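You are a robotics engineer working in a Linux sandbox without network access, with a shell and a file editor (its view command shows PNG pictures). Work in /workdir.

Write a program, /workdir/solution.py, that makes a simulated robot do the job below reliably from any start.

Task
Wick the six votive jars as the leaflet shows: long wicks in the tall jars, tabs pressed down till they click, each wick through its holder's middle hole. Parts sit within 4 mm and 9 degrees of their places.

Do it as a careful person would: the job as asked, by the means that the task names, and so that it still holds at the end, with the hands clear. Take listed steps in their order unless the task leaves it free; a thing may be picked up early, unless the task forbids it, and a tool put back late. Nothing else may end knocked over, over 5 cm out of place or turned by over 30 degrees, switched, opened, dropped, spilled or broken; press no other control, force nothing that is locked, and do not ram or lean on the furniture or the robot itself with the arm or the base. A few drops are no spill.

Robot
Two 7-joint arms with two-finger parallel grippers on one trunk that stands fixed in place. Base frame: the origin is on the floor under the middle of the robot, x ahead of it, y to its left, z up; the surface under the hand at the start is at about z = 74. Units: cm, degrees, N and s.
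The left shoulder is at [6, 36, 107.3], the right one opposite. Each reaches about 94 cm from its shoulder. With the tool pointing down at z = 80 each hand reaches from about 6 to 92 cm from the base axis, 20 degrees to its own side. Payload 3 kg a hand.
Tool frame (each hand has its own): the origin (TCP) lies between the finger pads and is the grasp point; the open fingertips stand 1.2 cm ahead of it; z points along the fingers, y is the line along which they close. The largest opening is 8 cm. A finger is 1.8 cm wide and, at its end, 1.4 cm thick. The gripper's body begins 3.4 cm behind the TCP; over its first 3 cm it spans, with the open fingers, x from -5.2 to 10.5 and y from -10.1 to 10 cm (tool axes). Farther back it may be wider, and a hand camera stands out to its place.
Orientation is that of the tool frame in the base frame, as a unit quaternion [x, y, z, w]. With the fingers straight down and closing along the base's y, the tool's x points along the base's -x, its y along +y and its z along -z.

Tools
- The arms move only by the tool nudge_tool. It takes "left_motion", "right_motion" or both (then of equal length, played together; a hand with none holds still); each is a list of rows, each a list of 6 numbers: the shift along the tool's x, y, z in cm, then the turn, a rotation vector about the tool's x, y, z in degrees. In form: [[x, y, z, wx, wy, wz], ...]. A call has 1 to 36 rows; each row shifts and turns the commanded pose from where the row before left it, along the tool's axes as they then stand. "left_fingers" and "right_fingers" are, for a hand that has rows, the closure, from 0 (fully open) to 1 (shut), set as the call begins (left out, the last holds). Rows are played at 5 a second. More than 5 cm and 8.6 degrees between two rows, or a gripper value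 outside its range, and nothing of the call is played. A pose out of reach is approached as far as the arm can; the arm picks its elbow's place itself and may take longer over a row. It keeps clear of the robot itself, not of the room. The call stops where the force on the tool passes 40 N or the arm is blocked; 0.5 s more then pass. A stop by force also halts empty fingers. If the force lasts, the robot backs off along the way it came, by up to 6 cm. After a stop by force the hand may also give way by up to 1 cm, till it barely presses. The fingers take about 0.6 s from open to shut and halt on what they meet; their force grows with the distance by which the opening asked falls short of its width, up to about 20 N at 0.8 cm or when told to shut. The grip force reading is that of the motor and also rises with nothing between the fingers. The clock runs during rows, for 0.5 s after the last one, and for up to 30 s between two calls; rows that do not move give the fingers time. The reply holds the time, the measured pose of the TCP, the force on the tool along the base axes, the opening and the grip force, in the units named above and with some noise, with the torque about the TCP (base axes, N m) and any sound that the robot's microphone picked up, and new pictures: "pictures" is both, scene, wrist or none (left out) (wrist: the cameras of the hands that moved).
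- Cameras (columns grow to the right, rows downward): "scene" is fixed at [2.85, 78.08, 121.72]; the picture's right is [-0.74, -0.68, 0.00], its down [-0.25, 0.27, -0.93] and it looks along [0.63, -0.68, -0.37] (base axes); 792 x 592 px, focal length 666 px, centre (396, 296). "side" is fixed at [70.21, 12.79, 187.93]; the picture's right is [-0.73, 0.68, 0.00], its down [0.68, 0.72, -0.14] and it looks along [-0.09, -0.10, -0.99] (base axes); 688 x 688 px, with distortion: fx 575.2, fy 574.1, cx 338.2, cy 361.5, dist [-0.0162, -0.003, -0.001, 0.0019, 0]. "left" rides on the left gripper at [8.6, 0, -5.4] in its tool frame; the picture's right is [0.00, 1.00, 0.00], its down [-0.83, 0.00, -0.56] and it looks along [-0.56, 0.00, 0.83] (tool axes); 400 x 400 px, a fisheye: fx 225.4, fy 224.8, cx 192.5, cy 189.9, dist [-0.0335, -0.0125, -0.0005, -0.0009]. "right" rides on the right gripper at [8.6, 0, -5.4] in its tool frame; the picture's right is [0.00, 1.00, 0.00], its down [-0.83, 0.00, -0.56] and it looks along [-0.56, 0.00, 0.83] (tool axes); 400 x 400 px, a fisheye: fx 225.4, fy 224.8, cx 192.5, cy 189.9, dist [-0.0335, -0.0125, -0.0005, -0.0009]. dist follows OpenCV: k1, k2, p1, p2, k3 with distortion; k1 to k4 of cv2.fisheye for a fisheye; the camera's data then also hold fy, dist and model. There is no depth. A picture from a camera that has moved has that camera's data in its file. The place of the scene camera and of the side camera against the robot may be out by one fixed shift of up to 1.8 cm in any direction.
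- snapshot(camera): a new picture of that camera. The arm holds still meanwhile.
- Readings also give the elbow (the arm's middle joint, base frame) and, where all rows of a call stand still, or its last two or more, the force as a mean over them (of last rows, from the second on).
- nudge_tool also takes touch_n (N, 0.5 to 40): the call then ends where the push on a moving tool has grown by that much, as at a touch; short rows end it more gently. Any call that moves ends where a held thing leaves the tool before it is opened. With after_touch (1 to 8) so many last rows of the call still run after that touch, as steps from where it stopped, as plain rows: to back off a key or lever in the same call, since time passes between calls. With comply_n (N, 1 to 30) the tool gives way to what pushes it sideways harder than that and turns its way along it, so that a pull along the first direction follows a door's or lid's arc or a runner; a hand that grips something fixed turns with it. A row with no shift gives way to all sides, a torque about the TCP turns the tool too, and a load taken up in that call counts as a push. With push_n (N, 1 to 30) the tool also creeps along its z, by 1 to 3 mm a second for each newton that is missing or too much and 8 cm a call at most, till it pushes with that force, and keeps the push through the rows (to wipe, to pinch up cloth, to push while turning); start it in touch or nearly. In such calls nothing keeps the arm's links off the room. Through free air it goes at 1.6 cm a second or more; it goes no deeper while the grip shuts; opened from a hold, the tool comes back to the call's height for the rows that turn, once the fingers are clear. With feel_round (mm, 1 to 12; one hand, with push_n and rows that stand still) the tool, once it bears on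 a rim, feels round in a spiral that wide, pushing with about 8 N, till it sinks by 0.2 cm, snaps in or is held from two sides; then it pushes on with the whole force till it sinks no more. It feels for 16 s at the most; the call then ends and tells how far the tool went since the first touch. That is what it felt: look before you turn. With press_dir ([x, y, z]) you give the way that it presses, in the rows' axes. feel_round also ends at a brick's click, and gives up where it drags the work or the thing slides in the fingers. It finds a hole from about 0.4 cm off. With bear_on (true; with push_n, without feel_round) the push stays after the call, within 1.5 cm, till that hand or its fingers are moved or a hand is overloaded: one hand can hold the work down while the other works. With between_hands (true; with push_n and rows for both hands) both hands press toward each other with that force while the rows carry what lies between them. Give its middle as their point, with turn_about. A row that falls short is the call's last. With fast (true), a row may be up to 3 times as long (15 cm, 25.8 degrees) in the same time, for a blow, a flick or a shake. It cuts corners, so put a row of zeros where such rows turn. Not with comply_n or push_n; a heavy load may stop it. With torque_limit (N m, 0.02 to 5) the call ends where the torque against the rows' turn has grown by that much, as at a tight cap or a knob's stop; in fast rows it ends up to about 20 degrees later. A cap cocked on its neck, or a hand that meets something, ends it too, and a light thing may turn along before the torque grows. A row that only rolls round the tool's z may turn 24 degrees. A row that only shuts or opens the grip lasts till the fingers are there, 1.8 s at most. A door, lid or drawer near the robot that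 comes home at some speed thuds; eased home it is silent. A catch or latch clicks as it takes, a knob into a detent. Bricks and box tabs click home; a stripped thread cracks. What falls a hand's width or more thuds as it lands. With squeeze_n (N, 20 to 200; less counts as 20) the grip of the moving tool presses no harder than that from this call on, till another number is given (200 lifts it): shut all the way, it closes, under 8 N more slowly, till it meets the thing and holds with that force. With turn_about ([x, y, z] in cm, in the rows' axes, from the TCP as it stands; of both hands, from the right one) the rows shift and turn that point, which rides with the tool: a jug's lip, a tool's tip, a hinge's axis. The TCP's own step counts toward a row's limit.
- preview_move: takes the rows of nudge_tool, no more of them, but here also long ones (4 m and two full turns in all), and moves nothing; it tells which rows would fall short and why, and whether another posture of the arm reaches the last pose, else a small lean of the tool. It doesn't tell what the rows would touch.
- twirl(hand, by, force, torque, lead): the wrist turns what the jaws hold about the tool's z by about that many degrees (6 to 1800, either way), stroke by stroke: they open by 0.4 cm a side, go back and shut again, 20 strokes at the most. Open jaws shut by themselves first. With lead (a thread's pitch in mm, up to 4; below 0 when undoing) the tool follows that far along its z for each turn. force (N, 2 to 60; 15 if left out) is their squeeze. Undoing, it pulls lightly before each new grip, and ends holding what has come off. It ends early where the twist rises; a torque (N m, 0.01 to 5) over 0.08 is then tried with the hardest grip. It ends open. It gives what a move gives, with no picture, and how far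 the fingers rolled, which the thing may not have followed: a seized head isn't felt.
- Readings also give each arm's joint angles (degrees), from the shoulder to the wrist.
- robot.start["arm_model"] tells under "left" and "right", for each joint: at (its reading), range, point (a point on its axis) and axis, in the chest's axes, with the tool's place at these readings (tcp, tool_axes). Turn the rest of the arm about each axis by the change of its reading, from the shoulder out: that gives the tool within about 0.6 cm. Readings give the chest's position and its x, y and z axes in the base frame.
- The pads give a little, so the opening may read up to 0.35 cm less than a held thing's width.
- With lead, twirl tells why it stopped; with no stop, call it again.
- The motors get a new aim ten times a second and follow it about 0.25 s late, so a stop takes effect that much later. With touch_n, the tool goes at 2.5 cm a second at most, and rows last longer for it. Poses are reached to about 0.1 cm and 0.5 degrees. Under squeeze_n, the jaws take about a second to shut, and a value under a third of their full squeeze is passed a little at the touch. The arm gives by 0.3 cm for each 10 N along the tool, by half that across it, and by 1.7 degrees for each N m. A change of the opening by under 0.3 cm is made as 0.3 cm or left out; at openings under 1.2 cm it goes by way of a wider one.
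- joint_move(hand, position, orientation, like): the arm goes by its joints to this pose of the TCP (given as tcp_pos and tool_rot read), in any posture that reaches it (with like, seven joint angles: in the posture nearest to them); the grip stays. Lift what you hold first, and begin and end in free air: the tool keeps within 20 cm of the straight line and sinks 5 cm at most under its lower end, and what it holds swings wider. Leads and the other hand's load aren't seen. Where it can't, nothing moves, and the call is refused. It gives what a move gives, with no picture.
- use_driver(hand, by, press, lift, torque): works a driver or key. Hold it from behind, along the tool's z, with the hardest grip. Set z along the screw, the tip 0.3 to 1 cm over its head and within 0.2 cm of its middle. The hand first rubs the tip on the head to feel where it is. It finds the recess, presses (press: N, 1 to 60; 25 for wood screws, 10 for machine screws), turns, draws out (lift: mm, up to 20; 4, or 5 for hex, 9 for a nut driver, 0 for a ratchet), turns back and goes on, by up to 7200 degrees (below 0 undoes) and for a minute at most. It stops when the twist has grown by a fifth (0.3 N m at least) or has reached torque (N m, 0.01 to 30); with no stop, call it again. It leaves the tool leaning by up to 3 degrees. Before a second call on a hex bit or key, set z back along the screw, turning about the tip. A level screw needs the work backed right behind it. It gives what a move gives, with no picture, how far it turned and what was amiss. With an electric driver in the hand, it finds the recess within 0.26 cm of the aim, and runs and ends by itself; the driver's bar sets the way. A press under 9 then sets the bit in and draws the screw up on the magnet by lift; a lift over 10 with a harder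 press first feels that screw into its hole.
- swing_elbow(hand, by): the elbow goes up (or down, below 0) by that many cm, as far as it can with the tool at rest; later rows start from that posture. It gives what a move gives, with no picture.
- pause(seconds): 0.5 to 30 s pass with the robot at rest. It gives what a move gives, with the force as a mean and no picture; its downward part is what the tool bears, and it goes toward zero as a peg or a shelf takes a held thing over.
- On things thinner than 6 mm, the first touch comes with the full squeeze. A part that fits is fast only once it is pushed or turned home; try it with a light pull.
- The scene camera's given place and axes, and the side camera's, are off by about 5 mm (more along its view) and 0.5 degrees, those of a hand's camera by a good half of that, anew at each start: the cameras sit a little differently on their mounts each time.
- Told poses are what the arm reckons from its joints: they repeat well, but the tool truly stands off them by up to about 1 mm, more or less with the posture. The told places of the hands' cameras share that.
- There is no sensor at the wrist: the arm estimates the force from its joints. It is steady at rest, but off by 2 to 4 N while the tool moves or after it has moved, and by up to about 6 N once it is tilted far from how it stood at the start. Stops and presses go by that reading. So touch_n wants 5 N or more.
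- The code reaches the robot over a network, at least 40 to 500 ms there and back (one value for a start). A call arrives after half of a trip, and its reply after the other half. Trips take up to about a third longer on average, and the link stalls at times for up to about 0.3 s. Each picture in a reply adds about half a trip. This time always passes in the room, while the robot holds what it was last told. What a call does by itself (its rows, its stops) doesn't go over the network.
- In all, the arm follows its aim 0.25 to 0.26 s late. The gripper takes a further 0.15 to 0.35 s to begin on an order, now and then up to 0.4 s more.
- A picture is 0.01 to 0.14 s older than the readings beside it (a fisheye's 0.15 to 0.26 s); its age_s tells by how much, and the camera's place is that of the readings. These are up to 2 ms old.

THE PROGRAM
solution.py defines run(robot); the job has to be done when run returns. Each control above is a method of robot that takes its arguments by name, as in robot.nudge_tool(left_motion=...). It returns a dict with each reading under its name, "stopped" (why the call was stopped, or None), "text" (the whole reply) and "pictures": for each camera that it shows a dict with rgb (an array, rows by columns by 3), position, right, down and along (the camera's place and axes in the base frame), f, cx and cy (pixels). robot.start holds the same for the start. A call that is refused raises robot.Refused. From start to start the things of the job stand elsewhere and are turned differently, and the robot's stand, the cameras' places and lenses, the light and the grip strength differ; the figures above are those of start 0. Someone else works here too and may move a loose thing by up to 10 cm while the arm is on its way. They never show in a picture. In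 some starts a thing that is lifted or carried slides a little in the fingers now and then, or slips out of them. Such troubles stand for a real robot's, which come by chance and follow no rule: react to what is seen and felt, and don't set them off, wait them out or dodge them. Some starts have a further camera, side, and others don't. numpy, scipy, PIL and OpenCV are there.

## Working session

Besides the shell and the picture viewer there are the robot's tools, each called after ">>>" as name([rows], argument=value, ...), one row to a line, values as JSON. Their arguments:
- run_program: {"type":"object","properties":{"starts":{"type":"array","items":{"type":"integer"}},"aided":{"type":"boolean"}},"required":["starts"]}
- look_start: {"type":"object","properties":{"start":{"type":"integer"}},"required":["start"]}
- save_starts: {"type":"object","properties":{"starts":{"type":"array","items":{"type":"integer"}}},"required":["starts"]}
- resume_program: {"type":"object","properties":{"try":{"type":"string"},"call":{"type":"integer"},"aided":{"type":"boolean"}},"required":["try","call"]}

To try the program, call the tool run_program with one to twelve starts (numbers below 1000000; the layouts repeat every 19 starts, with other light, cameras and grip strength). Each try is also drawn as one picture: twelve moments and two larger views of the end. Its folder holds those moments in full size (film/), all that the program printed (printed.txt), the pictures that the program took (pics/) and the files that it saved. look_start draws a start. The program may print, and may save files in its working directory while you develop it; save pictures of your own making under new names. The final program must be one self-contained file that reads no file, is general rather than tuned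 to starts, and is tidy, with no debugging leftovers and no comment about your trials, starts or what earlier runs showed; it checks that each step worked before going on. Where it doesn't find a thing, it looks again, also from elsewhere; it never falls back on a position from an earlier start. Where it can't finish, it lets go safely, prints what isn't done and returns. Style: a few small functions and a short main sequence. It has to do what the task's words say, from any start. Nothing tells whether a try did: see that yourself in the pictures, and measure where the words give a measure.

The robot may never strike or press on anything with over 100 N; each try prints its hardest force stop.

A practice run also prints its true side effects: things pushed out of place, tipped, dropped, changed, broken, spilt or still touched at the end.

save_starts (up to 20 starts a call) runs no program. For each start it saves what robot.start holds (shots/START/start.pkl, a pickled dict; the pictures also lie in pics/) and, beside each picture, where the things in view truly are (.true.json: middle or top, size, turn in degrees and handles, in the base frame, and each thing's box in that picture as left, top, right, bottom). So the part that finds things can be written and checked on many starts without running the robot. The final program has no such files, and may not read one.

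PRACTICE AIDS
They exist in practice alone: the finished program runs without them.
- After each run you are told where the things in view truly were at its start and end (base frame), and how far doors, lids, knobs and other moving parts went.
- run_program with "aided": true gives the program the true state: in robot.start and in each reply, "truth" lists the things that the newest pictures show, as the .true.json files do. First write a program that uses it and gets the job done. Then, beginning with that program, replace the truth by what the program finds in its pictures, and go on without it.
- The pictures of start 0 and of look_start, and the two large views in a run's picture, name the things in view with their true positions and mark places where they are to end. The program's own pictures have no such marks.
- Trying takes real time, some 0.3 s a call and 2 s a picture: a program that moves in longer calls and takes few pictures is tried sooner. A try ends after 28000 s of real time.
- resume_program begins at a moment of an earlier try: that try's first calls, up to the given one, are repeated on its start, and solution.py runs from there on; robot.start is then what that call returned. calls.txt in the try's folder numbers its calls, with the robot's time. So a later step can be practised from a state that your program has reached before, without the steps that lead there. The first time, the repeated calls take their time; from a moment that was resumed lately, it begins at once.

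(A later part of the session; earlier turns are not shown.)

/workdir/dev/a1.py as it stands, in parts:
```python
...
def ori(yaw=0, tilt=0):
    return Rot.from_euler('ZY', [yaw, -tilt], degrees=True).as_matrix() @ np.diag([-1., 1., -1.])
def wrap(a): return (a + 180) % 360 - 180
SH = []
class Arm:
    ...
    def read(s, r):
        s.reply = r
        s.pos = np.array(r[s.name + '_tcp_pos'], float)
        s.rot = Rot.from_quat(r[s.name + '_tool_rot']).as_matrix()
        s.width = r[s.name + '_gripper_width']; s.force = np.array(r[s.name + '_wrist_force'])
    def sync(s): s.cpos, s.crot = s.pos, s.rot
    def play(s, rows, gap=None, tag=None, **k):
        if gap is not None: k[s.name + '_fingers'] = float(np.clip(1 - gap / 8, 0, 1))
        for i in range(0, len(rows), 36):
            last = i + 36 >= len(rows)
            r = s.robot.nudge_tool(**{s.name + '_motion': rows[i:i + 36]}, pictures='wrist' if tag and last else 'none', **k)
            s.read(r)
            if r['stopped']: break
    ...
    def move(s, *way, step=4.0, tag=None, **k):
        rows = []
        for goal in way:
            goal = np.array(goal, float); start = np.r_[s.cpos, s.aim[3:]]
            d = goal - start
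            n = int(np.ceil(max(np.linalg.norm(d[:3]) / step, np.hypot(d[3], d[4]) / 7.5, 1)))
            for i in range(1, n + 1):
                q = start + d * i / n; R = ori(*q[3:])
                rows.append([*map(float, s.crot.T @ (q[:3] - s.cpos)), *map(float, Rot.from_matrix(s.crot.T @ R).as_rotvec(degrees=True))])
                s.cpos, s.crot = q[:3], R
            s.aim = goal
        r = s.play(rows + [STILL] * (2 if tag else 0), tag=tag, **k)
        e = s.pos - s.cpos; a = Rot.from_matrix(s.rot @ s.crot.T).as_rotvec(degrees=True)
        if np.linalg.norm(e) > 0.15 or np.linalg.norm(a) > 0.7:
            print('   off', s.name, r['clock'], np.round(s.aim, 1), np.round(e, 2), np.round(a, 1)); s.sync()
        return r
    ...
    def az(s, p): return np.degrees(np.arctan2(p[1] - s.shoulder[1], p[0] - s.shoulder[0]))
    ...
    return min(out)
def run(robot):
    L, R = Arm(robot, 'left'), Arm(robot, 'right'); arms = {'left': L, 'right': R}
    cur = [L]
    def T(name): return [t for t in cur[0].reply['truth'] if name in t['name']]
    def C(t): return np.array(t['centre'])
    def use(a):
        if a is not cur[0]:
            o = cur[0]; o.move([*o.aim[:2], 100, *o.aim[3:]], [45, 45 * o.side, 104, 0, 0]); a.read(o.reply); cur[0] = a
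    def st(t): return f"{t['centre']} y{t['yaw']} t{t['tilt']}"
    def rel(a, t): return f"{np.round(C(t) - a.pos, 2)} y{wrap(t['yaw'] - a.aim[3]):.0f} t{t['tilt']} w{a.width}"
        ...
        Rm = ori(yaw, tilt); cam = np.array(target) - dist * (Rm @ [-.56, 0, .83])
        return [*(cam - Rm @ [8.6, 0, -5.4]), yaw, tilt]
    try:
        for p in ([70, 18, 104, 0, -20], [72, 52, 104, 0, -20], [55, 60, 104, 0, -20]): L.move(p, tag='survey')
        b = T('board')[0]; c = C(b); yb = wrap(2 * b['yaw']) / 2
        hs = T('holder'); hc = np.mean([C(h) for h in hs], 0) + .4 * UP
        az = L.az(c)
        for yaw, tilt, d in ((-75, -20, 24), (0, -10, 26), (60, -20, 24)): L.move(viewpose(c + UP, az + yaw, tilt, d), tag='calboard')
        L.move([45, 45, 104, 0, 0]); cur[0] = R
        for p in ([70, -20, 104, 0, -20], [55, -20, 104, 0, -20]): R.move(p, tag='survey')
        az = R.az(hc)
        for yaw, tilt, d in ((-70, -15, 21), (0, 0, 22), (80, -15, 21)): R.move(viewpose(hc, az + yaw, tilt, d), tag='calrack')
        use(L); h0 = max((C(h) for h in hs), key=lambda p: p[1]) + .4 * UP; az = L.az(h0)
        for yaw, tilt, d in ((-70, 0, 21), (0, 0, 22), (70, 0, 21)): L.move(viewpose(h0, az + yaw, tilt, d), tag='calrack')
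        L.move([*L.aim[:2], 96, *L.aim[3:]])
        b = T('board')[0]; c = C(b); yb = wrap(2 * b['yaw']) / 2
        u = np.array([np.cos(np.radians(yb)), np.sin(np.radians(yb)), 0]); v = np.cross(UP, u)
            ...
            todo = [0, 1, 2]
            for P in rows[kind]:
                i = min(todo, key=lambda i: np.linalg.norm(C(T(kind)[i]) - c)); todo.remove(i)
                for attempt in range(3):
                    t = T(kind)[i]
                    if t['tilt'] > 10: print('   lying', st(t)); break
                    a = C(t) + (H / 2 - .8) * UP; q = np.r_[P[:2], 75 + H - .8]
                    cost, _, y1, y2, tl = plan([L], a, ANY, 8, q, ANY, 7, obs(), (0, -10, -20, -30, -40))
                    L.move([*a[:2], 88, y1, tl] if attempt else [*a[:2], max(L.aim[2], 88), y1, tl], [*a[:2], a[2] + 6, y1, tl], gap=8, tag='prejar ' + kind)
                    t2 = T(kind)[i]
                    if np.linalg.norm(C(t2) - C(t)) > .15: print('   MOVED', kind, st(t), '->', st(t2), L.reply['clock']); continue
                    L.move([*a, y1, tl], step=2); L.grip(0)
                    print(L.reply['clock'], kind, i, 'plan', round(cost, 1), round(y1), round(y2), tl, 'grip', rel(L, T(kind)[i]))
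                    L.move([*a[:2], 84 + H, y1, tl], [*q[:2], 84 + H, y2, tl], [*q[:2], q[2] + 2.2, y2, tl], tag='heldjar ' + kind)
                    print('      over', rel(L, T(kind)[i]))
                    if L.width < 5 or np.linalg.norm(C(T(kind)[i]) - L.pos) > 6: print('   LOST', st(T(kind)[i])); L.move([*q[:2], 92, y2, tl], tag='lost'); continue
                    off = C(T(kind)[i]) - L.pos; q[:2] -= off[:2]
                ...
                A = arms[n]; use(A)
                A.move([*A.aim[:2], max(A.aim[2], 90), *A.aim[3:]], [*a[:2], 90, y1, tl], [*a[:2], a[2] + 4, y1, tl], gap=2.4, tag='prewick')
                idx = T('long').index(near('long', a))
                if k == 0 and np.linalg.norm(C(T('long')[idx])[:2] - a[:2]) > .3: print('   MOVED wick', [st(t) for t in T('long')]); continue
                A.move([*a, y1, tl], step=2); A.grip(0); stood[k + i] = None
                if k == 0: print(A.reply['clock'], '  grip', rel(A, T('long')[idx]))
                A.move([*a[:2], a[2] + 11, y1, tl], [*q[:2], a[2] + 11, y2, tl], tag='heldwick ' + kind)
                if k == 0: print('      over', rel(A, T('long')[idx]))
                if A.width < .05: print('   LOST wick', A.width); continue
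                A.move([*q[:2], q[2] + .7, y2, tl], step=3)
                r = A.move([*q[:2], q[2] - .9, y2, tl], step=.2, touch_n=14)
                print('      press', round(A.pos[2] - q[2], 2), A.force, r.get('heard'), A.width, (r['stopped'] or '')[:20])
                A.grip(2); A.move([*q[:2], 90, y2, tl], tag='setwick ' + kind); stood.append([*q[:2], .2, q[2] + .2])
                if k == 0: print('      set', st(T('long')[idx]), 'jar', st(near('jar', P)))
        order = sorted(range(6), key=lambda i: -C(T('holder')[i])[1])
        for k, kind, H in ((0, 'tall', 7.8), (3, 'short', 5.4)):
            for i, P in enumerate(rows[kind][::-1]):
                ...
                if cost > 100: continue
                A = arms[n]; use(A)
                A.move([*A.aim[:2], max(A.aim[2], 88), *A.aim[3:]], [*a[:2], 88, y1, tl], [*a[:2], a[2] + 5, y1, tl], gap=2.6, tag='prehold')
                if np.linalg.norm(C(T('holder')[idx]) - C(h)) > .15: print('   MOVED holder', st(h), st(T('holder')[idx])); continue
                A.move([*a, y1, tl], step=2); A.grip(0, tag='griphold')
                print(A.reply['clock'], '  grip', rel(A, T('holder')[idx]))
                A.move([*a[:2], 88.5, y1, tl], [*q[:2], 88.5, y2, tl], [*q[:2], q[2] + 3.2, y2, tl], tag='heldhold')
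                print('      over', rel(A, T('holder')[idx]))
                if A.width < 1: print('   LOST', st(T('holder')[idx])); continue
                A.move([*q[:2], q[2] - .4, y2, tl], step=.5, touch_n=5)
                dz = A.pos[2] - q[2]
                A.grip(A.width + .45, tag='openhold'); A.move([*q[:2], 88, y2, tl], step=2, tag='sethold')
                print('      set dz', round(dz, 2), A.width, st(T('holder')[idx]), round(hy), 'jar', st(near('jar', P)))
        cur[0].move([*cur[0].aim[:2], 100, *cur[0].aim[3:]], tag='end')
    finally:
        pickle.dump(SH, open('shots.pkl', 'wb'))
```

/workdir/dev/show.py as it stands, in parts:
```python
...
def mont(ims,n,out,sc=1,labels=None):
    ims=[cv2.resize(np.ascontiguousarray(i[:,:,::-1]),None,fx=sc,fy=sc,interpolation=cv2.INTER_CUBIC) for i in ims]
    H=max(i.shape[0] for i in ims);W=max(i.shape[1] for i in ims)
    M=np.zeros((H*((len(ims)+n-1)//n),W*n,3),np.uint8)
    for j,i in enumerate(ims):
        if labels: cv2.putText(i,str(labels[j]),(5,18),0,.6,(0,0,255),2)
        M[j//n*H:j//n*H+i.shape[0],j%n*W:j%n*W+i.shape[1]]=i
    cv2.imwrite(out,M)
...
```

```bash
cd /workdir; ls runs; cat runs/*_start1/printed.txt | cut -c1-220
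```

```text
002_start0
003_start0
004_start1
004_start3
004_start4
004_start5
65.1 tall 0 plan 0.1 30 -30 0 grip [-0.06 -0.03 -3.18] y142 t0 w5.74
      over [-0.02  0.02 -3.19] y141 t0 w5.74
      set dz 0.07 [38.9, 17.7, 78.9] y111.0 t0 [38.88 17.68 75.1 ]
85.1 tall 2 plan 0.1 30 -15 0 grip [ 0.05 -0.01 -3.17] y114 t0 w5.77
      over [-0.02 -0.04 -3.18] y115 t1 w5.77
      set dz 0.11 [48.8, 18.7, 78.9] y100.0 t0 [48.82 18.73 75.1 ]
   off left 101.3 [57.2 66.8 87.  30.   0. ] [0.1  0.   0.23] [ 0.3 -0.1 -0.1]
105.9 tall 1 plan 0.0 30 -15 0 grip [ 0.   -0.01 -3.1 ] y-81 t0 w5.71
      over [ 0.06  0.03 -3.09] y-81 t0 w5.71
      set dz -0.01 [58.7, 19.8, 78.9] y-96.0 t0 [58.77 19.77 75.1 ]
126.7 short 1 plan 0.3 15 -45 0 grip [-0.04 -0.01 -1.99] y159 t0 w5.77
      over [ 0.04  0.06 -2.02] y159 t0 w5.77
      set dz 0.08 [37.7, 27.6, 77.7] y114.0 t0 [37.83 27.63 75.1 ]
147.6 short 0 plan 1.7 15 75 0 grip [ 0.    0.03 -1.8 ] y68 t0 w5.77
      over [ 0.02  0.01 -1.78] y68 t0 w5.77
      set dz -0.12 [47.8, 28.8, 77.7] y143.0 t0 [47.78 28.67 75.1 ]
168.0 short 2 plan 0.8 45 60 0 grip [-0.01  0.13 -1.83] y-171 t0 w5.71
      over [ 0.    0.04 -1.81] y-171 t0 w5.71
      set dz -0.06 [57.7, 29.7, 77.7] y-111.0 t0 [57.72 29.72 75.1 ]
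wick 0 plan 0.1 left -30 -15 0
188.7   grip [-0.02  0.08 -4.46] y153 t0 w0.17
      over [-0.05  0.   -4.52] y153 t0 w0.17
   !! 196.8 ['heard: snap'] stopped in row 9 (left hand): the force on the tool changed by as much as was asked; the commanded pose now lies on the row's line, as far along as the tool got
      press -0.02 [ 1.3 -0.1  1.1] snap 0.17 stopped in row 9 (le
   off left 200.6 [ 58.7  19.8  90.  -15.    0. ] [-0.15 -0.01 -0.08] [ 0.5  0.2 -0.1]
      set [58.7, 19.9, 80.5] y138.0 t0 jar [58.7, 19.9, 78.9] y-96.0 t0
wick 1 plan 0.1 left -30 -15 0
   off left 204.2 [ 61.3  -4.4  88.3 -30.    0. ] [0.16 0.   0.08] [-0.3 -0.1  0.3]
208.2   grip [ 0.09 -0.01 -4.54] y152 t0 w0.17
      over [ 0.06  0.04 -4.56] y152 t0 w0.17
   !! 216.3 ['heard: snap'] stopped in row 8 (left hand): the force on the tool changed by as much as was asked; the commanded pose now lies on the row's line, as far along as the tool got
      press 0.08 [0.5 1.9 1.3] snap 0.17 stopped in row 8 (le
      set [48.9, 18.8, 80.5] y138.0 t0 jar [48.9, 18.8, 78.9] y100.0 t0
wick 2 plan 0.1 left -30 -30 0
227.8   grip [ 0.11 -0.01 -4.43] y153 t0 w0.17
      over [ 0.07  0.01 -4.45] y153 t0 w0.17
   off left 233.7 [ 38.9  17.7  85.7 -30.    0. ] [-0.11  0.08 -0.07] [-0.1 -0.2  0.1]
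   !! 236.3 ['heard: snap'] stopped in row 8 (left hand): the force on the tool changed by as much as was asked; the commanded pose now lies on the row's line, as far along as the tool got
      press -0.05 [0.4 1.4 2.1] snap 0.17 stopped in row 8 (le
      set [38.9, 17.7, 80.5] y123.0 t0 jar [38.9, 17.7, 78.9] y111.0 t0
wick 3 plan 0.3 left -45 -30 0
   off left 244.8 [ 65.6 -11.1  85.9 -45.    0. ] [-0.    0.05 -0.15] [-0.   0.3 -0.2]
   off left 252.6 [ 57.7  29.7  92.9 -30.    0. ] [-0.19 -0.06  0.09] [ 0.2 -0.2  0.1]
   !! 257.6 ['heard: snap'] stopped in row 8 (left hand): the force on the tool changed by as much as was asked; the commanded pose now lies on the row's line, as far along as the tool got
      press -0.03 [1.1 0.3 0.2] snap 0.17 stopped in row 8 (le
wick 4 plan 0.4 right -15 60 0
   off right 271.0 [ 67.8 -14.5  81.9 -15.    0. ] [ 0.11 -0.02  0.13] [0.1 0.1 0.1]
   off right 277.1 [47.8 28.8 92.9 60.   0. ] [ 0.85 -1.88 -0.26] [-0.1 -0.1 -3.4]
   !! 282.1 ['heard: snap'] stopped in row 9 (right hand): the force on the tool changed by as much as was asked; the commanded pose now lies on the row's line, as far along as the tool got
      press 0.15 [-0.4 -0.8  1.7] snap 0.14 stopped in row 9 (ri
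wick 5 plan 0.0 right 15 60 0
   !! 304.3 ['heard: snap'] stopped in row 9 (right hand): the force on the tool changed by as much as was asked; the commanded pose now lies on the row's line, as far along as the tool got
      press -0.04 [ 1.8 -0.2  1.5] snap 0.17 stopped in row 9 (ri
holder 0 plan 0.9 right 24 96 0
   off right 311.9 [34.7  4.9 82.7 24.   0. ] [-0.09 -0.15 -0.05] [ 0.1  0.  -0.2]
315.7   grip [-0.11 -0.01 -1.25] y0 t0 w1.34
      over [-0.02 -0.04 -1.33] y0 t0 w1.34
      set dz 0.12 1.74 [58.7, 19.9, 82.5] y96.0 t0 -84 jar [58.7, 19.9, 78.9] y-96.0 t0
holder 2 plan 0.7 right 24 96 0
   off right 333.6 [38.1 -3.  77.7 24.   0. ] [-0.07  0.04 -0.13] [ 0.   0.  -0.1]
335.6   grip [ 0.08 -0.03 -1.08] y0 t0 w1.34
      over [-0.04  0.14 -1.08] y0 t0 w1.34
      set dz -0.07 1.74 [49.0, 18.9, 82.5] y94.0 t0 -84 jar [48.9, 18.8, 78.9] y97.0 t0
holder 4 plan 0.5 right 24 96 0
   off right 353.7 [ 41.6 -10.9  77.7  24.    0. ] [ 0.12 -0.01 -0.1 ] [0.1 0.2 0.1]
355.8   grip [-0.07  0.02 -1.13] y0 t0 w1.34
   off right 360.3 [38.9 17.7 86.9 96.   0. ] [-0.17 -0.02  0.01] [-0.1 -0.4  0. ]
      over [-0.03 -0.08 -1.11] y0 t1 w1.34
      set dz -0.02 1.74 [38.9, 17.6, 82.5] y96.0 t0 -84 jar [38.9, 17.7, 78.9] y111.0 t0
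holder 1 plan 1.7 left 24 -84 0
   off right 369.5 [ 45. -45. 104.   0.   0.] [-6.09 62.65 -5.25] [ 0.   0.1 96. ]
   off left 372.9 [36.4  0.9 82.7 24.   0. ] [ 6.98 35.69 18.25] [ -0.5  -0.1 -19.6]
Traceback (most recent call last):
  File "solution.py", line 184, in run
    A.move([*a, y1, tl], step=2); A.grip(0, tag='griphold')
    ~~~~~~^^^^^^^^^^^^^^^^^^^^^^
  File "solution.py", line 46, in move
    r = s.play(rows + [STILL] * (2 if tag else 0), tag=tag, **k)
  File "solution.py", line 26, in play
    r = s.robot.nudge_tool(**{s.name + '_motion': rows[i:i + 36]}, pictures='wrist' if tag and last else 'none', **k)
Refused: row 1 steps farther than a row can; nothing moved
```

```bash
cd /workdir; python3 - <<'E'
s=open('dev/a1.py').read()
s=s.replace("SH = []\n","SH = []\nLOG = open('log.txt','w')\ndef print(*a): LOG.write(' '.join(map(str,a))+'\\n'); LOG.flush()\n")
s=s.replace("    def sync(s): s.cpos, s.crot = s.pos, s.rot\n","""    def sync(s):
        s.cpos, s.crot = s.pos, s.rot
        if hasattr(s, 'aim'):
            yaw = np.degrees(np.arctan2(-s.rot[0,1], s.rot[1,1])); 
            mid = s.az(s.pos) - 45 * s.side
            s.aim = np.r_[s.pos, mid + wrap(yaw - mid), np.degrees(np.arctan2(-s.rot[2,0], -s.rot[2,2]))]
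""")
s=s.replace("R = ori(*q[3:])\n","R = Rot.from_rotvec(res * (1 - i / n)).as_matrix() @ ori(*q[3:])\n")
s=s.replace("            d = goal - start\n","            d = goal - start; res = Rot.from_matrix(s.crot @ ori(*start[3:]).T).as_rotvec()\n")
s=s.replace("np.hypot(d[3], d[4]) / 7.5","(np.hypot(d[3], d[4]) + np.degrees(np.linalg.norm(res))) / 7.5")
s=s.replace("[45, 45 * o.side, 104, 0, 0]","[38, 62 * o.side, 106, 0, 0]").replace("L.move([45, 45, 104, 0, 0]); cur","L.move([38, 62, 106, 0, 0]); cur")
s=s.replace("np.round(e, 2), np.round(a, 1)); s.sync()","np.round(e, 2), np.round(a, 1), r['text'][-700:] if np.linalg.norm(e) > 1 and not r['stopped'] else '') if np.linalg.norm(e) > .4 else 0; s.sync()")
s=s.replace("                    L.move([*a[:2], 88, y1, tl] if","                    if cost > 500: print('   UNREACHABLE', st(t)); break\n                    L.move([*a[:2], 88, y1, tl] if")
s=s.replace("if A.width < .05: print('   LOST wick', A.width); continue","if A.width < .05: print('   LOST wick', A.width, [st(t) for t in T('long')]); A.move([*A.aim[:2], 96, *A.aim[3:]], tag='lost'); continue")
s=s.replace("print('   LOST', st(T('holder')[idx])); continue","print('   LOST', st(T('holder')[idx])); A.move([*A.aim[:2], 94, *A.aim[3:]], tag='lost'); continue")
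s=s.replace("def run(robot):","def run(robot):\n    SH.append({'tag':'start','cam':'left', **robot.start['pictures']['left'], 'read':{a: b for a, b in robot.start.items() if a not in ('pictures', 'text')}})")
open('dev/a1.py','w').write(s)
E
cp dev/a1.py solution.py
```

```text
(no output)
```

>>> run_program(starts=[2,6,7,8,9,10,11,12], aided=true)

```text
start 2: the program ran to its end; ended at 408 s after 163 calls; force stops 0; side effects: none; picture: runs/005_start2/film.png
truly, at the start (base frame, cm): pouring board middle [51.0, 23.4, 75.1], turned -83.0 degrees; tall votive jar middle [51.8, 50.5, 77.9], turned 111.0 degrees; small wick holder middle [40.5, 2.8, 76.5], turned 8.0 degrees; tall votive jar middle [67.3, 64.4, 77.9], turned 137.0 degrees; small wick holder middle [41.1, -1.4, 76.5], turned 8.0 degrees; tall votive jar middle [42.0, 69.0, 77.9], turned 11.0 degrees; small wick holder middle [41.7, -5.7, 76.5], turned 8.0 degrees; short votive jar middle [66.6, 53.6, 76.7], turned -3.0 degrees; small wick holder middle [42.4, -9.9, 76.5], turned 8.0 degrees; short votive jar middle [54.4, 67.1, 76.7], turned -31.0 degrees; small wick holder middle [43.0, -14.2, 76.5], turned 8.0 degrees; short votive jar middle [40.4, 47.2, 76.7], turned 168.0 degrees; small wick holder middle [43.6, -18.4, 76.5], turned 8.0 degrees; long wick middle [61.7, -1.6, 79.7], turned 72.0 degrees; long wick middle [60.4, -5.4, 79.7], turned 72.0 degrees; long wick middle [59.2, -9.2, 79.7], turned 72.0 degrees
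truly, at the end (base frame, cm): pouring board middle [51.0, 23.4, 75.1], turned -83.0 degrees; tall votive jar middle [57.3, 14.0, 78.9], turned 66.0 degrees; small wick holder middle [54.7, 34.1, 82.5], turned 9.0 degrees; tall votive jar middle [55.9, 24.0, 78.9], turned 75.0 degrees; small wick holder middle [44.9, 32.7, 80.1], turned 7.0 degrees; tall votive jar middle [54.7, 34.0, 78.9], turned -62.0 degrees; small wick holder middle [56.0, 24.0, 82.5], turned 6.0 degrees; short votive jar middle [46.1, 22.7, 77.7], turned 11.0 degrees; small wick holder middle [46.1, 22.7, 80.1], turned 7.0 degrees; short votive jar middle [44.9, 32.7, 77.7], turned -90.0 degrees; small wick holder middle [57.4, 13.8, 82.5], turned 7.0 degrees; short votive jar middle [47.3, 12.9, 77.7], turned 152.0 degrees; small wick holder middle [47.4, 12.8, 80.1], turned 7.0 degrees; long wick middle [54.7, 34.0, 80.5], turned 133.0 degrees; long wick middle [55.9, 24.0, 80.5], turned 114.0 degrees; long wick middle [57.3, 14.0, 80.5], turned 85.0 degrees

start 6: the program ran to its end; ended at 366 s after 161 calls; force stops 0; side effects: none; picture: runs/005_start6/film.png
truly, at the start (base frame, cm): pouring board middle [51.3, 13.6, 75.1], turned -98.0 degrees; tall votive jar middle [51.3, 36.6, 77.9], turned 35.0 degrees; small wick holder middle [36.2, -6.6, 76.5], turned -1.0 degrees; tall votive jar middle [62.4, 55.0, 77.9], turned -156.0 degrees; small wick holder middle [36.1, -10.9, 76.5], turned -1.0 degrees; tall votive jar middle [58.5, 67.3, 77.9], turned 169.0 degrees; small wick holder middle [36.0, -15.2, 76.5], turned -1.0 degrees; short votive jar middle [40.4, 46.8, 76.7], turned -60.0 degrees; small wick holder middle [36.0, -19.5, 76.5],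 turned -1.0 degrees; short votive jar middle [33.9, 26.3, 76.7], turned -107.0 degrees; small wick holder middle [35.9, -23.8, 76.5], turned -1.0 degrees; short votive jar middle [48.9, 57.5, 76.7], turned -138.0 degrees; small wick holder middle [35.9, -28.1, 76.5], turned -1.0 degrees; long wick middle [47.0, -7.1, 79.7], turned 97.0 degrees; long wick middle [47.5, -11.0, 79.7], turned 97.0 degrees; long wick middle [48.0, -15.0, 79.7], turned 97.0 degrees
truly, at the end (base frame, cm): pouring board middle [51.3, 13.6, 75.1], turned -98.0 degrees; tall votive jar middle [54.8, 3.0, 78.9], turned 5.0 degrees; small wick holder middle [57.7, 22.8, 82.5], turned -8.0 degrees; tall votive jar middle [56.2, 12.9, 78.9], turned 148.0 degrees; small wick holder middle [47.6, 24.1, 80.1], turned -9.0 degrees; tall votive jar middle [57.7, 22.9, 78.9], turned 95.0 degrees; small wick holder middle [56.3, 12.9, 82.5], turned -5.0 degrees; short votive jar middle [46.3, 14.3, 77.7], turned -60.0 degrees; small wick holder middle [46.4, 14.3, 80.1], turned -8.0 degrees; short votive jar middle [44.9, 4.3, 77.7], turned -109.0 degrees; small wick holder middle [54.8, 3.1, 82.5], turned -8.0 degrees; short votive jar middle [47.7, 24.1, 77.7], turned 148.0 degrees; small wick holder middle [45.0, 4.3, 80.1], turned -8.0 degrees; long wick middle [57.7, 22.9, 80.5], turned 135.0 degrees; long wick middle [56.2, 12.9, 80.5], turned 117.0 degrees; long wick middle [54.8, 3.0, 80.5], turned 113.0 degrees

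start 7: the program ran to its end; ended at 378 s after 155 calls; force stops 0; side effects: none; picture: runs/005_start7/film.png
truly, at the start (base frame, cm): pouring board middle [58.7, 11.8, 75.1], turned -12.0 degrees; tall votive jar middle [44.4, 47.9, 77.9], turned -49.0 degrees; small wick holder middle [47.9, -8.5, 76.5], turned 26.0 degrees; tall votive jar middle [84.0, 36.8, 77.9], turned -16.0 degrees; small wick holder middle [49.8, -12.4, 76.5], turned 26.0 degrees; tall votive jar middle [67.8, 47.3, 77.9], turned -8.0 degrees; small wick holder middle [51.6, -16.3, 76.5], turned 26.0 degrees; short votive jar middle [60.0, 33.6, 76.7], turned -27.0 degrees; small wick holder middle [53.5, -20.2, 76.5], turned 26.0 degrees; short votive jar middle [42.9, 60.9, 76.7], turned -8.0 degrees; small wick holder middle [55.3, -24.0, 76.5], turned 26.0 degrees; short votive jar middle [55.8, 48.1, 76.7], turned -102.0 degrees; small wick holder middle [57.2, -27.9, 76.5], turned 26.0 degrees; long wick middle [72.7, -9.4, 79.7], turned 78.0 degrees; long wick middle [71.8, -13.3, 79.7], turned 78.0 degrees; long wick middle [71.0, -17.2, 79.7], turned 78.0 degrees
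truly, at the end (base frame, cm): pouring board middle [58.7, 11.8, 75.1], turned -12.0 degrees; tall votive jar middle [67.4, 4.8, 78.9], turned -94.0 degrees; small wick holder middle [60.0, 0.1, 75.6], turned 58.0 degrees; tall votive jar middle [47.9, 8.9, 78.9], turned -46.0 degrees; small wick holder middle [47.9, -1.1, 74.5], turned 75.0 degrees; tall votive jar middle [57.6, 6.9, 78.9], turned -53.0 degrees; small wick holder middle [57.6, 6.9, 82.5], turned 78.0 degrees; short votive jar middle [50.0, 18.6, 77.7], turned -87.0 degrees; small wick holder middle [59.7, 16.7, 80.1], turned -102.0 degrees; short votive jar middle [69.4, 14.6, 77.7], turned -8.0 degrees; small wick holder middle [47.8, 9.0, 82.5], turned 78.0 degrees; short votive jar middle [59.7, 16.6, 77.7], turned -87.0 degrees; small wick holder middle [50.0, 18.6, 80.1], turned 78.0 degrees; long wick middle [67.4, 4.8, 80.5], turned 79.0 degrees; long wick middle [57.6, 6.9, 80.5], turned 112.0 degrees; long wick middle [47.9, 8.9, 80.5], turned 94.0 degrees

start 8: the program ran to its end; ended at 374 s after 162 calls; force stops 0; side effects: none; picture: runs/005_start8/film.png
truly, at the start (base frame, cm): pouring board middle [55.7, 21.4, 75.1], turned -92.0 degrees; tall votive jar middle [39.0, 18.5, 77.9], turned -20.0 degrees; small wick holder middle [47.3, 1.4, 76.5], turned -13.0 degrees; tall votive jar middle [56.9, 45.9, 77.9], turned 111.0 degrees; small wick holder middle [46.3, -2.7, 76.5], turned -13.0 degrees; tall votive jar middle [73.5, 61.7, 77.9], turned -52.0 degrees; small wick holder middle [45.3, -6.9, 76.5], turned -13.0 degrees; short votive jar middle [50.9, 57.8, 76.7], turned 65.0 degrees; small wick holder middle [44.3, -11.1, 76.5], turned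 -13.0 degrees; short votive jar middle [40.7, 42.5, 76.7], turned 48.0 degrees; small wick holder middle [43.3, -15.3, 76.5], turned -13.0 degrees; short votive jar middle [40.3, 58.1, 76.7], turned 174.0 degrees; small wick holder middle [42.3, -19.5, 76.5], turned -13.0 degrees; long wick middle [64.2, -6.9, 79.7], turned 76.0 degrees; long wick middle [63.3, -10.8, 79.7], turned 76.0 degrees; long wick middle [62.3, -14.7, 79.7], turned 76.0 degrees
truly, at the end (base frame, cm): pouring board middle [55.7, 21.4, 75.1], turned -92.0 degrees; tall votive jar middle [60.4, 11.2, 78.9], turned -21.0 degrees; small wick holder middle [61.1, 31.4, 82.5], turned -2.0 degrees; tall votive jar middle [60.7, 21.3, 78.9], turned 67.0 degrees; small wick holder middle [51.1, 31.8, 80.1], turned -3.0 degrees; tall votive jar middle [61.0, 31.4, 78.9], turned -97.0 degrees; small wick holder middle [60.7, 21.3, 82.5], turned -2.0 degrees; short votive jar middle [50.6, 21.6, 77.7], turned -11.0 degrees; small wick holder middle [50.6, 21.6, 80.1], turned -1.0 degrees; short votive jar middle [50.3, 11.5, 77.7], turned 20.0 degrees; small wick holder middle [60.4, 11.2, 82.5], turned -2.0 degrees; short votive jar middle [51.0, 31.7, 77.7], turned 114.0 degrees; small wick holder middle [50.2, 11.5, 80.1], turned -1.0 degrees; long wick middle [61.0, 31.4, 80.5], turned 136.0 degrees; long wick middle [60.7, 21.3, 80.5], turned 118.0 degrees; long wick middle [60.4, 11.2, 80.5], turned 90.0 degrees

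start 9: the program ran to its end; ended at 371 s after 161 calls; force stops 0; side effects: none; picture: runs/005_start9/film.png
truly, at the start (base frame, cm): pouring board middle [57.8, 23.4, 75.1], turned -163.0 degrees; tall votive jar middle [42.7, 43.8, 77.9], turned 176.0 degrees; small wick holder middle [48.7, -2.0, 76.5], turned 27.0 degrees; tall votive jar middle [72.9, 46.4, 77.9], turned 102.0 degrees; small wick holder middle [50.7, -5.8, 76.5], turned 27.0 degrees; tall votive jar middle [53.4, 50.2, 77.9], turned 25.0 degrees; small wick holder middle [52.6, -9.7, 76.5], turned 27.0 degrees; short votive jar middle [45.0, 52.2, 76.7], turned -87.0 degrees; small wick holder middle [54.6, -13.5, 76.5], turned 27.0 degrees; short votive jar middle [46.5, 64.4, 76.7], turned -47.0 degrees; small wick holder middle [56.5, -17.3, 76.5], turned 27.0 degrees; short votive jar middle [67.8, 75.5, 76.7], turned -142.0 degrees; small wick holder middle [58.5, -21.2, 76.5], turned 27.0 degrees; long wick middle [68.7, 4.2, 79.7], turned 107.0 degrees; long wick middle [69.9, 0.4, 79.7], turned 107.0 degrees; long wick middle [71.0, -3.5, 79.7], turned 107.0 degrees
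truly, at the end (base frame, cm): pouring board middle [57.8, 23.4, 75.1], turned -163.0 degrees; tall votive jar middle [49.8, 15.7, 78.9], turned 116.0 degrees; small wick holder middle [68.7, 21.4, 82.5], turned -74.0 degrees; tall votive jar middle [68.8, 21.5, 78.9], turned 71.0 degrees; small wick holder middle [65.7, 31.2, 80.1], turned -73.0 degrees; tall votive jar middle [59.2, 18.7, 78.9], turned -4.0 degrees; small wick holder middle [59.2, 18.8, 82.5], turned 107.0 degrees; short votive jar middle [46.6, 25.2, 77.7], turned -147.0 degrees; small wick holder middle [56.2, 28.1, 80.1], turned -73.0 degrees; short votive jar middle [56.2, 28.2, 77.7], turned -108.0 degrees; small wick holder middle [49.9, 15.8, 82.5], turned 106.0 degrees; short votive jar middle [65.8, 31.1, 77.7], turned -112.0 degrees; small wick holder middle [46.6, 25.4, 80.1], turned 107.0 degrees; long wick middle [68.8, 21.5, 80.5], turned 122.0 degrees; long wick middle [59.2, 18.7, 80.5], turned 122.0 degrees; long wick middle [49.8, 15.7, 80.5], turned 107.0 degrees

start 10: the program ran to its end; ended at 394 s after 161 calls; force stops 0; side effects: none; picture: runs/005_start10/film.png
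truly, at the start (base frame, cm): pouring board middle [61.9, 16.6, 75.1], turned -3.0 degrees; tall votive jar middle [72.9, 33.0, 77.9], turned -152.0 degrees; small wick holder middle [62.2, -5.2, 76.5], turned -20.0 degrees; tall votive jar middle [75.9, 58.4, 77.9], turned -64.0 degrees; small wick holder middle [60.8, -9.3, 76.5], turned -20.0 degrees; tall votive jar middle [78.2, 70.2, 77.9], turned -129.0 degrees; small wick holder middle [59.3, -13.3, 76.5], turned -20.0 degrees; short votive jar middle [53.3, 38.9, 76.7], turned 21.0 degrees; small wick holder middle [57.8, -17.4, 76.5], turned -20.0 degrees; short votive jar middle [62.1, 54.7, 76.7], turned 42.0 degrees; small wick holder middle [56.3, -21.4, 76.5], turned -20.0 degrees; short votive jar middle [52.5, 67.6, 76.7], turned 143.0 degrees; small wick holder middle [54.9, -25.5, 76.5], turned -20.0 degrees; long wick middle [78.6, -4.1, 79.7], turned 86.0 degrees; long wick middle [78.3, -8.1, 79.7], turned 86.0 degrees; long wick middle [78.1, -12.0, 79.7], turned 86.0 degrees
truly, at the end (base frame, cm): pouring board middle [61.9, 16.6, 75.1], turned -3.0 degrees; tall votive jar middle [51.5, 12.2, 78.9], turned 177.0 degrees; small wick holder middle [71.8, 11.1, 82.5], turned -92.0 degrees; tall votive jar middle [61.7, 11.5, 78.9], turned -110.0 degrees; small wick holder middle [72.3, 21.2, 80.1], turned -93.0 degrees; tall votive jar middle [71.7, 11.0, 78.9], turned -7.0 degrees; small wick holder middle [61.8, 11.5, 82.5], turned 85.0 degrees; short votive jar middle [52.2, 22.1, 77.7], turned -24.0 degrees; small wick holder middle [62.2, 21.7, 80.1], turned -93.0 degrees; short votive jar middle [62.2, 21.6, 77.7], turned 88.0 degrees; small wick holder middle [51.5, 12.2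, 82.5], turned 85.0 degrees; short votive jar middle [72.2, 21.0, 77.7], turned 158.0 degrees; small wick holder middle [52.2, 22.0, 80.1], turned 87.0 degrees; long wick middle [71.7, 11.0, 80.5], turned 94.0 degrees; long wick middle [61.7, 11.5, 80.5], turned 84.0 degrees; long wick middle [51.5, 12.2, 80.5], turned 84.0 degrees

start 11: the program ran to its end; ended at 370 s after 143 calls; force stops 0; side effects: none; picture: runs/005_start11/film.png
truly, at the start (base frame, cm): pouring board middle [58.9, 19.7, 75.1], turned -94.0 degrees; tall votive jar middle [47.2, 43.7, 77.9], turned 159.0 degrees; small wick holder middle [51.1, -1.8, 76.5], turned -3.0 degrees; tall votive jar middle [78.7, 53.0, 77.9], turned -56.0 degrees; small wick holder middle [50.9, -6.0, 76.5], turned -3.0 degrees; tall votive jar middle [49.2, 66.6, 77.9], turned -46.0 degrees; small wick holder middle [50.6, -10.3, 76.5], turned -3.0 degrees; short votive jar middle [73.1, 63.2, 76.7], turned 21.0 degrees; small wick holder middle [50.3, -14.6, 76.5], turned -3.0 degrees; short votive jar middle [61.6, 68.0, 76.7], turned -123.0 degrees; small wick holder middle [50.1, -18.9, 76.5], turned -3.0 degrees; short votive jar middle [55.5, 53.5, 76.7], turned 32.0 degrees; small wick holder middle [49.8, -23.2, 76.5], turned -3.0 degrees; long wick middle [70.5, -6.8, 79.7], turned 79.0 degrees; long wick middle [69.7, -10.8, 79.7], turned 79.0 degrees; long wick middle [68.9, -14.7, 79.7], turned 79.0 degrees
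truly, at the end (base frame, cm): pouring board middle [58.9, 19.7, 75.1], turned -94.0 degrees; tall votive jar middle [63.0, 9.4, 78.9], turned 115.0 degrees; small wick holder middle [64.6, 29.2, 82.5], turned -4.0 degrees; tall votive jar middle [63.9, 19.2, 78.9], turned -116.0 degrees; small wick holder middle [50.9, -6.0, 76.5], turned -3.0 degrees; tall votive jar middle [64.6, 29.3, 78.9], turned -106.0 degrees; small wick holder middle [64.0, 19.1, 82.5], turned -4.0 degrees; short votive jar middle [53.9, 20.1, 77.7], turned -39.0 degrees; small wick holder middle [54.0, 20.0, 80.1], turned -4.0 degrees; short votive jar middle [56.9, 69.7, 76.9], turned -145.0 degrees; small wick holder middle [63.0, 9.4, 82.5], turned -4.0 degrees; short votive jar middle [53.2, 10.1, 77.7], turned 2.0 degrees; small wick holder middle [53.3, 10.1, 80.1], turned -4.0 degrees; long wick middle [64.6, 29.3, 80.5], turned 162.0 degrees; long wick middle [63.9, 19.2, 80.5], turned 97.0 degrees; long wick middle [63.0, 9.4, 80.5], turned 96.0 degrees

start 12: the program ran to its end; ended at 385 s after 163 calls; force stops 0; side effects: none; picture: runs/005_start12/film.png
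truly, at the start (base frame, cm): pouring board middle [62.9, 26.0, 75.1], turned 5.0 degrees; tall votive jar middle [74.6, 44.4, 77.9], turned 101.0 degrees; small wick holder middle [58.7, 7.2, 76.5], turned -17.0 degrees; tall votive jar middle [65.2, 54.5, 77.9], turned -16.0 degrees; small wick holder middle [57.5, 3.1, 76.5], turned -17.0 degrees; tall votive jar middle [59.1, 67.4, 77.9], turned 1.0 degrees; small wick holder middle [56.2, -1.1, 76.5], turned -17.0 degrees; short votive jar middle [62.4, 75.5, 76.7], turned 76.0 degrees; small wick holder middle [55.0, -5.2, 76.5], turned -17.0 degrees; short votive jar middle [74.8, 66.7, 76.7], turned 72.0 degrees; small wick holder middle [53.7, -9.3, 76.5], turned -17.0 degrees; short votive jar middle [51.7, 77.5, 76.7], turned 41.0 degrees; small wick holder middle [52.5, -13.4, 76.5], turned -17.0 degrees; long wick middle [74.7, 6.0, 79.7], turned 86.0 degrees; long wick middle [74.4, 2.0, 79.7], turned 86.0 degrees; long wick middle [74.1, -2.0, 79.7], turned 86.0 degrees
truly, at the end (base frame, cm): pouring board middle [62.9, 26.0, 75.1], turned 5.0 degrees; tall votive jar middle [53.4, 20.1, 78.9], turned 86.0 degrees; small wick holder middle [73.4, 21.9, 82.5], turned -84.0 degrees; tall votive jar middle [63.3, 21.0, 78.9], turned -48.0 degrees; small wick holder middle [72.4, 32.0, 80.1], turned -85.0 degrees; tall votive jar middle [73.2, 21.9, 78.9], turned -44.0 degrees; small wick holder middle [63.5, 21.0, 82.5], turned -85.0 degrees; short votive jar middle [62.4, 30.9, 77.7], turned -13.0 degrees; small wick holder middle [62.4, 30.8, 80.1], turned -85.0 degrees; short votive jar middle [52.4, 29.9, 77.7], turned -2.0 degrees; small wick holder middle [53.3, 20.3, 82.5], turned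 95.0 degrees; short votive jar middle [72.4, 32.0, 77.7], turned 58.0 degrees; small wick holder middle [52.6, 30.0, 80.1], turned -85.0 degrees; long wick middle [73.2, 21.9, 80.5], turned 116.0 degrees; long wick middle [63.3, 21.0, 80.5], turned 113.0 degrees; long wick middle [53.4, 20.1, 80.5], turned 85.0 degrees
```

```bash
cd /workdir; cat > dev/ev.py <<'E'
import sys,re,numpy as np
for d in sys.argv[1:]:
    print('==',d); prev=None
    for l in open(d+'/log.txt'):
        m=re.search(r'(grip|over) \[(.*?)\] y(\S+) t(\d+) w(\S+)',l)
        if m:
            v=np.array(m[2].split(),float)
            if m[1]=='grip': prev=(v,float(m[3]),l.strip())
            elif prev and (np.linalg.norm(v-prev[0])>.25 or int(m[4])>1 or abs((float(m[3])-prev[1]+180)%360-180)>2): print('  SLIDE',prev[2],'=>',l.strip())
        if re.search('MOVED|LOST|UNREACH|lying|left the tool|thud|off ',l) or ('!!' in l and 'snap' not in l): print(l.rstrip()[:260])
        m=re.search(r'(set dz|press) (\S+)',l)
        if m and (abs(float(m[2]))>.3 or (m[1]=='press' and 'snap' not in l)): print(l.rstrip())
E
python3 dev/ev.py runs/005_*
```

```text
== runs/005_start10
      press 0.24 [ 0.2 -0.6  1.7] None 0.17 stopped in row 9 (ri
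   off right 269.1 [ 38. -62. 106.   0.   0.] [-0.42  0.04  0.04] [ 0.1  0.1 -0.1]
  SLIDE 343.5   grip [-0.12  0.13 -1.14] y0 t0 w1.36 => over [ 0.01  0.13 -1.49] y1 t1 w1.34
== runs/005_start11
   !! 154.5 ['heard: thud'] stopped in row 6 (left hand): the held thing left the tool; the commanded pose is now the measured one
  SLIDE 152.4 short 1 plan 0.4 30 -45 0 grip [ 0.04 -0.05 -1.97] y-153 t0 w5.76 => over [ -2.71  12.53 -12.5 ] y-153 t90 w0.0
   LOST [56.9, 69.7, 76.9] y-145.0 t90
   lying [56.9, 69.7, 76.9] y-145.0 t90
  SLIDE 164.9   grip [-0.14  0.06 -4.71] y139 t0 w0.14 => over [-0.18 -0.04 -4.65] y162 t0 w0.16
== runs/005_start12
   MOVED short [51.7, 77.5, 76.7] y41.0 t0 -> [57.5, 77.4, 76.7] y43.0 t0 131.6
   off right 197.4 [53.3 20.1 84.1 45.   0. ] [0.16 0.   0.91] [ 0.2 -0.2  0.2]
   off right 200.8 [53.3 20.1 90.  45.   0. ] [-0.11 -0.09 -0.91] [-0.1  0.1 -0.3]
   off right 272.3 [ 38. -62. 106.   0.   0.] [0.01 0.03 0.43] [-0.3  0.   0.2]
   off left 285.8 [ 73.2  22.   83.3 -85.    0. ] [0.1  0.   0.44] [ 0.2  0.  -0.1]
   off left 289.6 [ 73.2  22.   88.  -85.    0. ] [-0.12  0.   -0.44] [ 0.1 -0.1 -0.1]
== runs/005_start2
   off right 348.5 [ 38. -62. 106.   0.   0.] [0.41 0.1  0.26] [0.1 0.5 0.3]
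== runs/005_start6
      set dz 0.87 [56.2, 12.9, 78.9] y145.0 t0 [56.25 12.9  75.1 ]
== runs/005_start7
  SLIDE 188.5   grip [ 0.05  0.09 -4.46] y48 t0 w0.16 => over [ 0.03  0.07 -4.49] y67 t0 w0.16
   off right 250.8 [59.7 16.6 81.7 45.   0. ] [0.11 0.05 0.8 ] [-0.1 -0.   0. ]
   off right 254.4 [59.7 16.6 90.  45.   0. ] [-0.05 -0.12 -0.84] [-0.5  0.   0. ]
   !! 282.7 ['heard: thud'] stopped in row 9 (right hand): the held thing left the tool; the commanded pose is now the measured one
  SLIDE 280.2   grip [ 0.08  0.03 -1.24] y0 t0 w1.35 => over [ -2.48  -1.35 -12.91] y-7 t15 w0.0
   LOST [60.0, 0.1, 75.6] y58.0 t15
   !! 333.5 [] stopped in row 4 (left hand): the held thing left the tool; the commanded pose is now the measured one
  SLIDE 331.9   grip [-0.18 -0.09 -1.15] y0 t0 w1.38 => over [ -3.89  10.12 -12.43] y52 t169 w0.0
   LOST [46.9, -1.0, 76.1] y72.0 t169
== runs/005_start8
   MOVED tall [39.0, 18.5, 77.9] y-20.0 t0 -> [40.4, 12.5, 77.9] y-21.0 t0 52.3
   MOVED tall [40.4, 12.5, 77.9] y-21.0 t0 -> [40.6, 11.5, 77.9] y-21.0 t0 54.0
   off right 208.5 [ 38. -62. 106.   0.   0.] [-0.06  0.14  0.46] [-0.3  0.   0. ]
== runs/005_start9
```

```bash
cd /workdir; cat > /tmp/t.py <<'E'
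import sys; sys.path.insert(0,'/workdir/dev')
from cam import *; from show import mont; import pickle,glob
ims=[];lab=[]
for s,tags in ((7,('survey',)),(12,('survey',)),(9,('calrack','calboard'))):
    S=pickle.load(open(f'runs/005_start{s}/shots.pkl','rb'))
    L=[d for d in S if d['tag'] in tags]
    if s==9: L=[L[i] for i in (0,3,5,6,8)]
    ims+=[d['rgb'] for d in L]; lab+=[f"{s} {d['tag']} {d['cam']}" for d in L]
for s in (7,11):
    S=pickle.load(open(f'runs/005_start{s}/shots.pkl','rb'))
    L=[d for d in S if d['tag'] in ('lost','end')]
    ims+=[d['rgb'] for d in L]; lab+=[f"{s} {d['tag']} {d['cam']}" for d in L]
mont(ims,5,'pics/a.jpg',1,lab)
E
python3 /tmp/t.py
```

```text
(no output)
```

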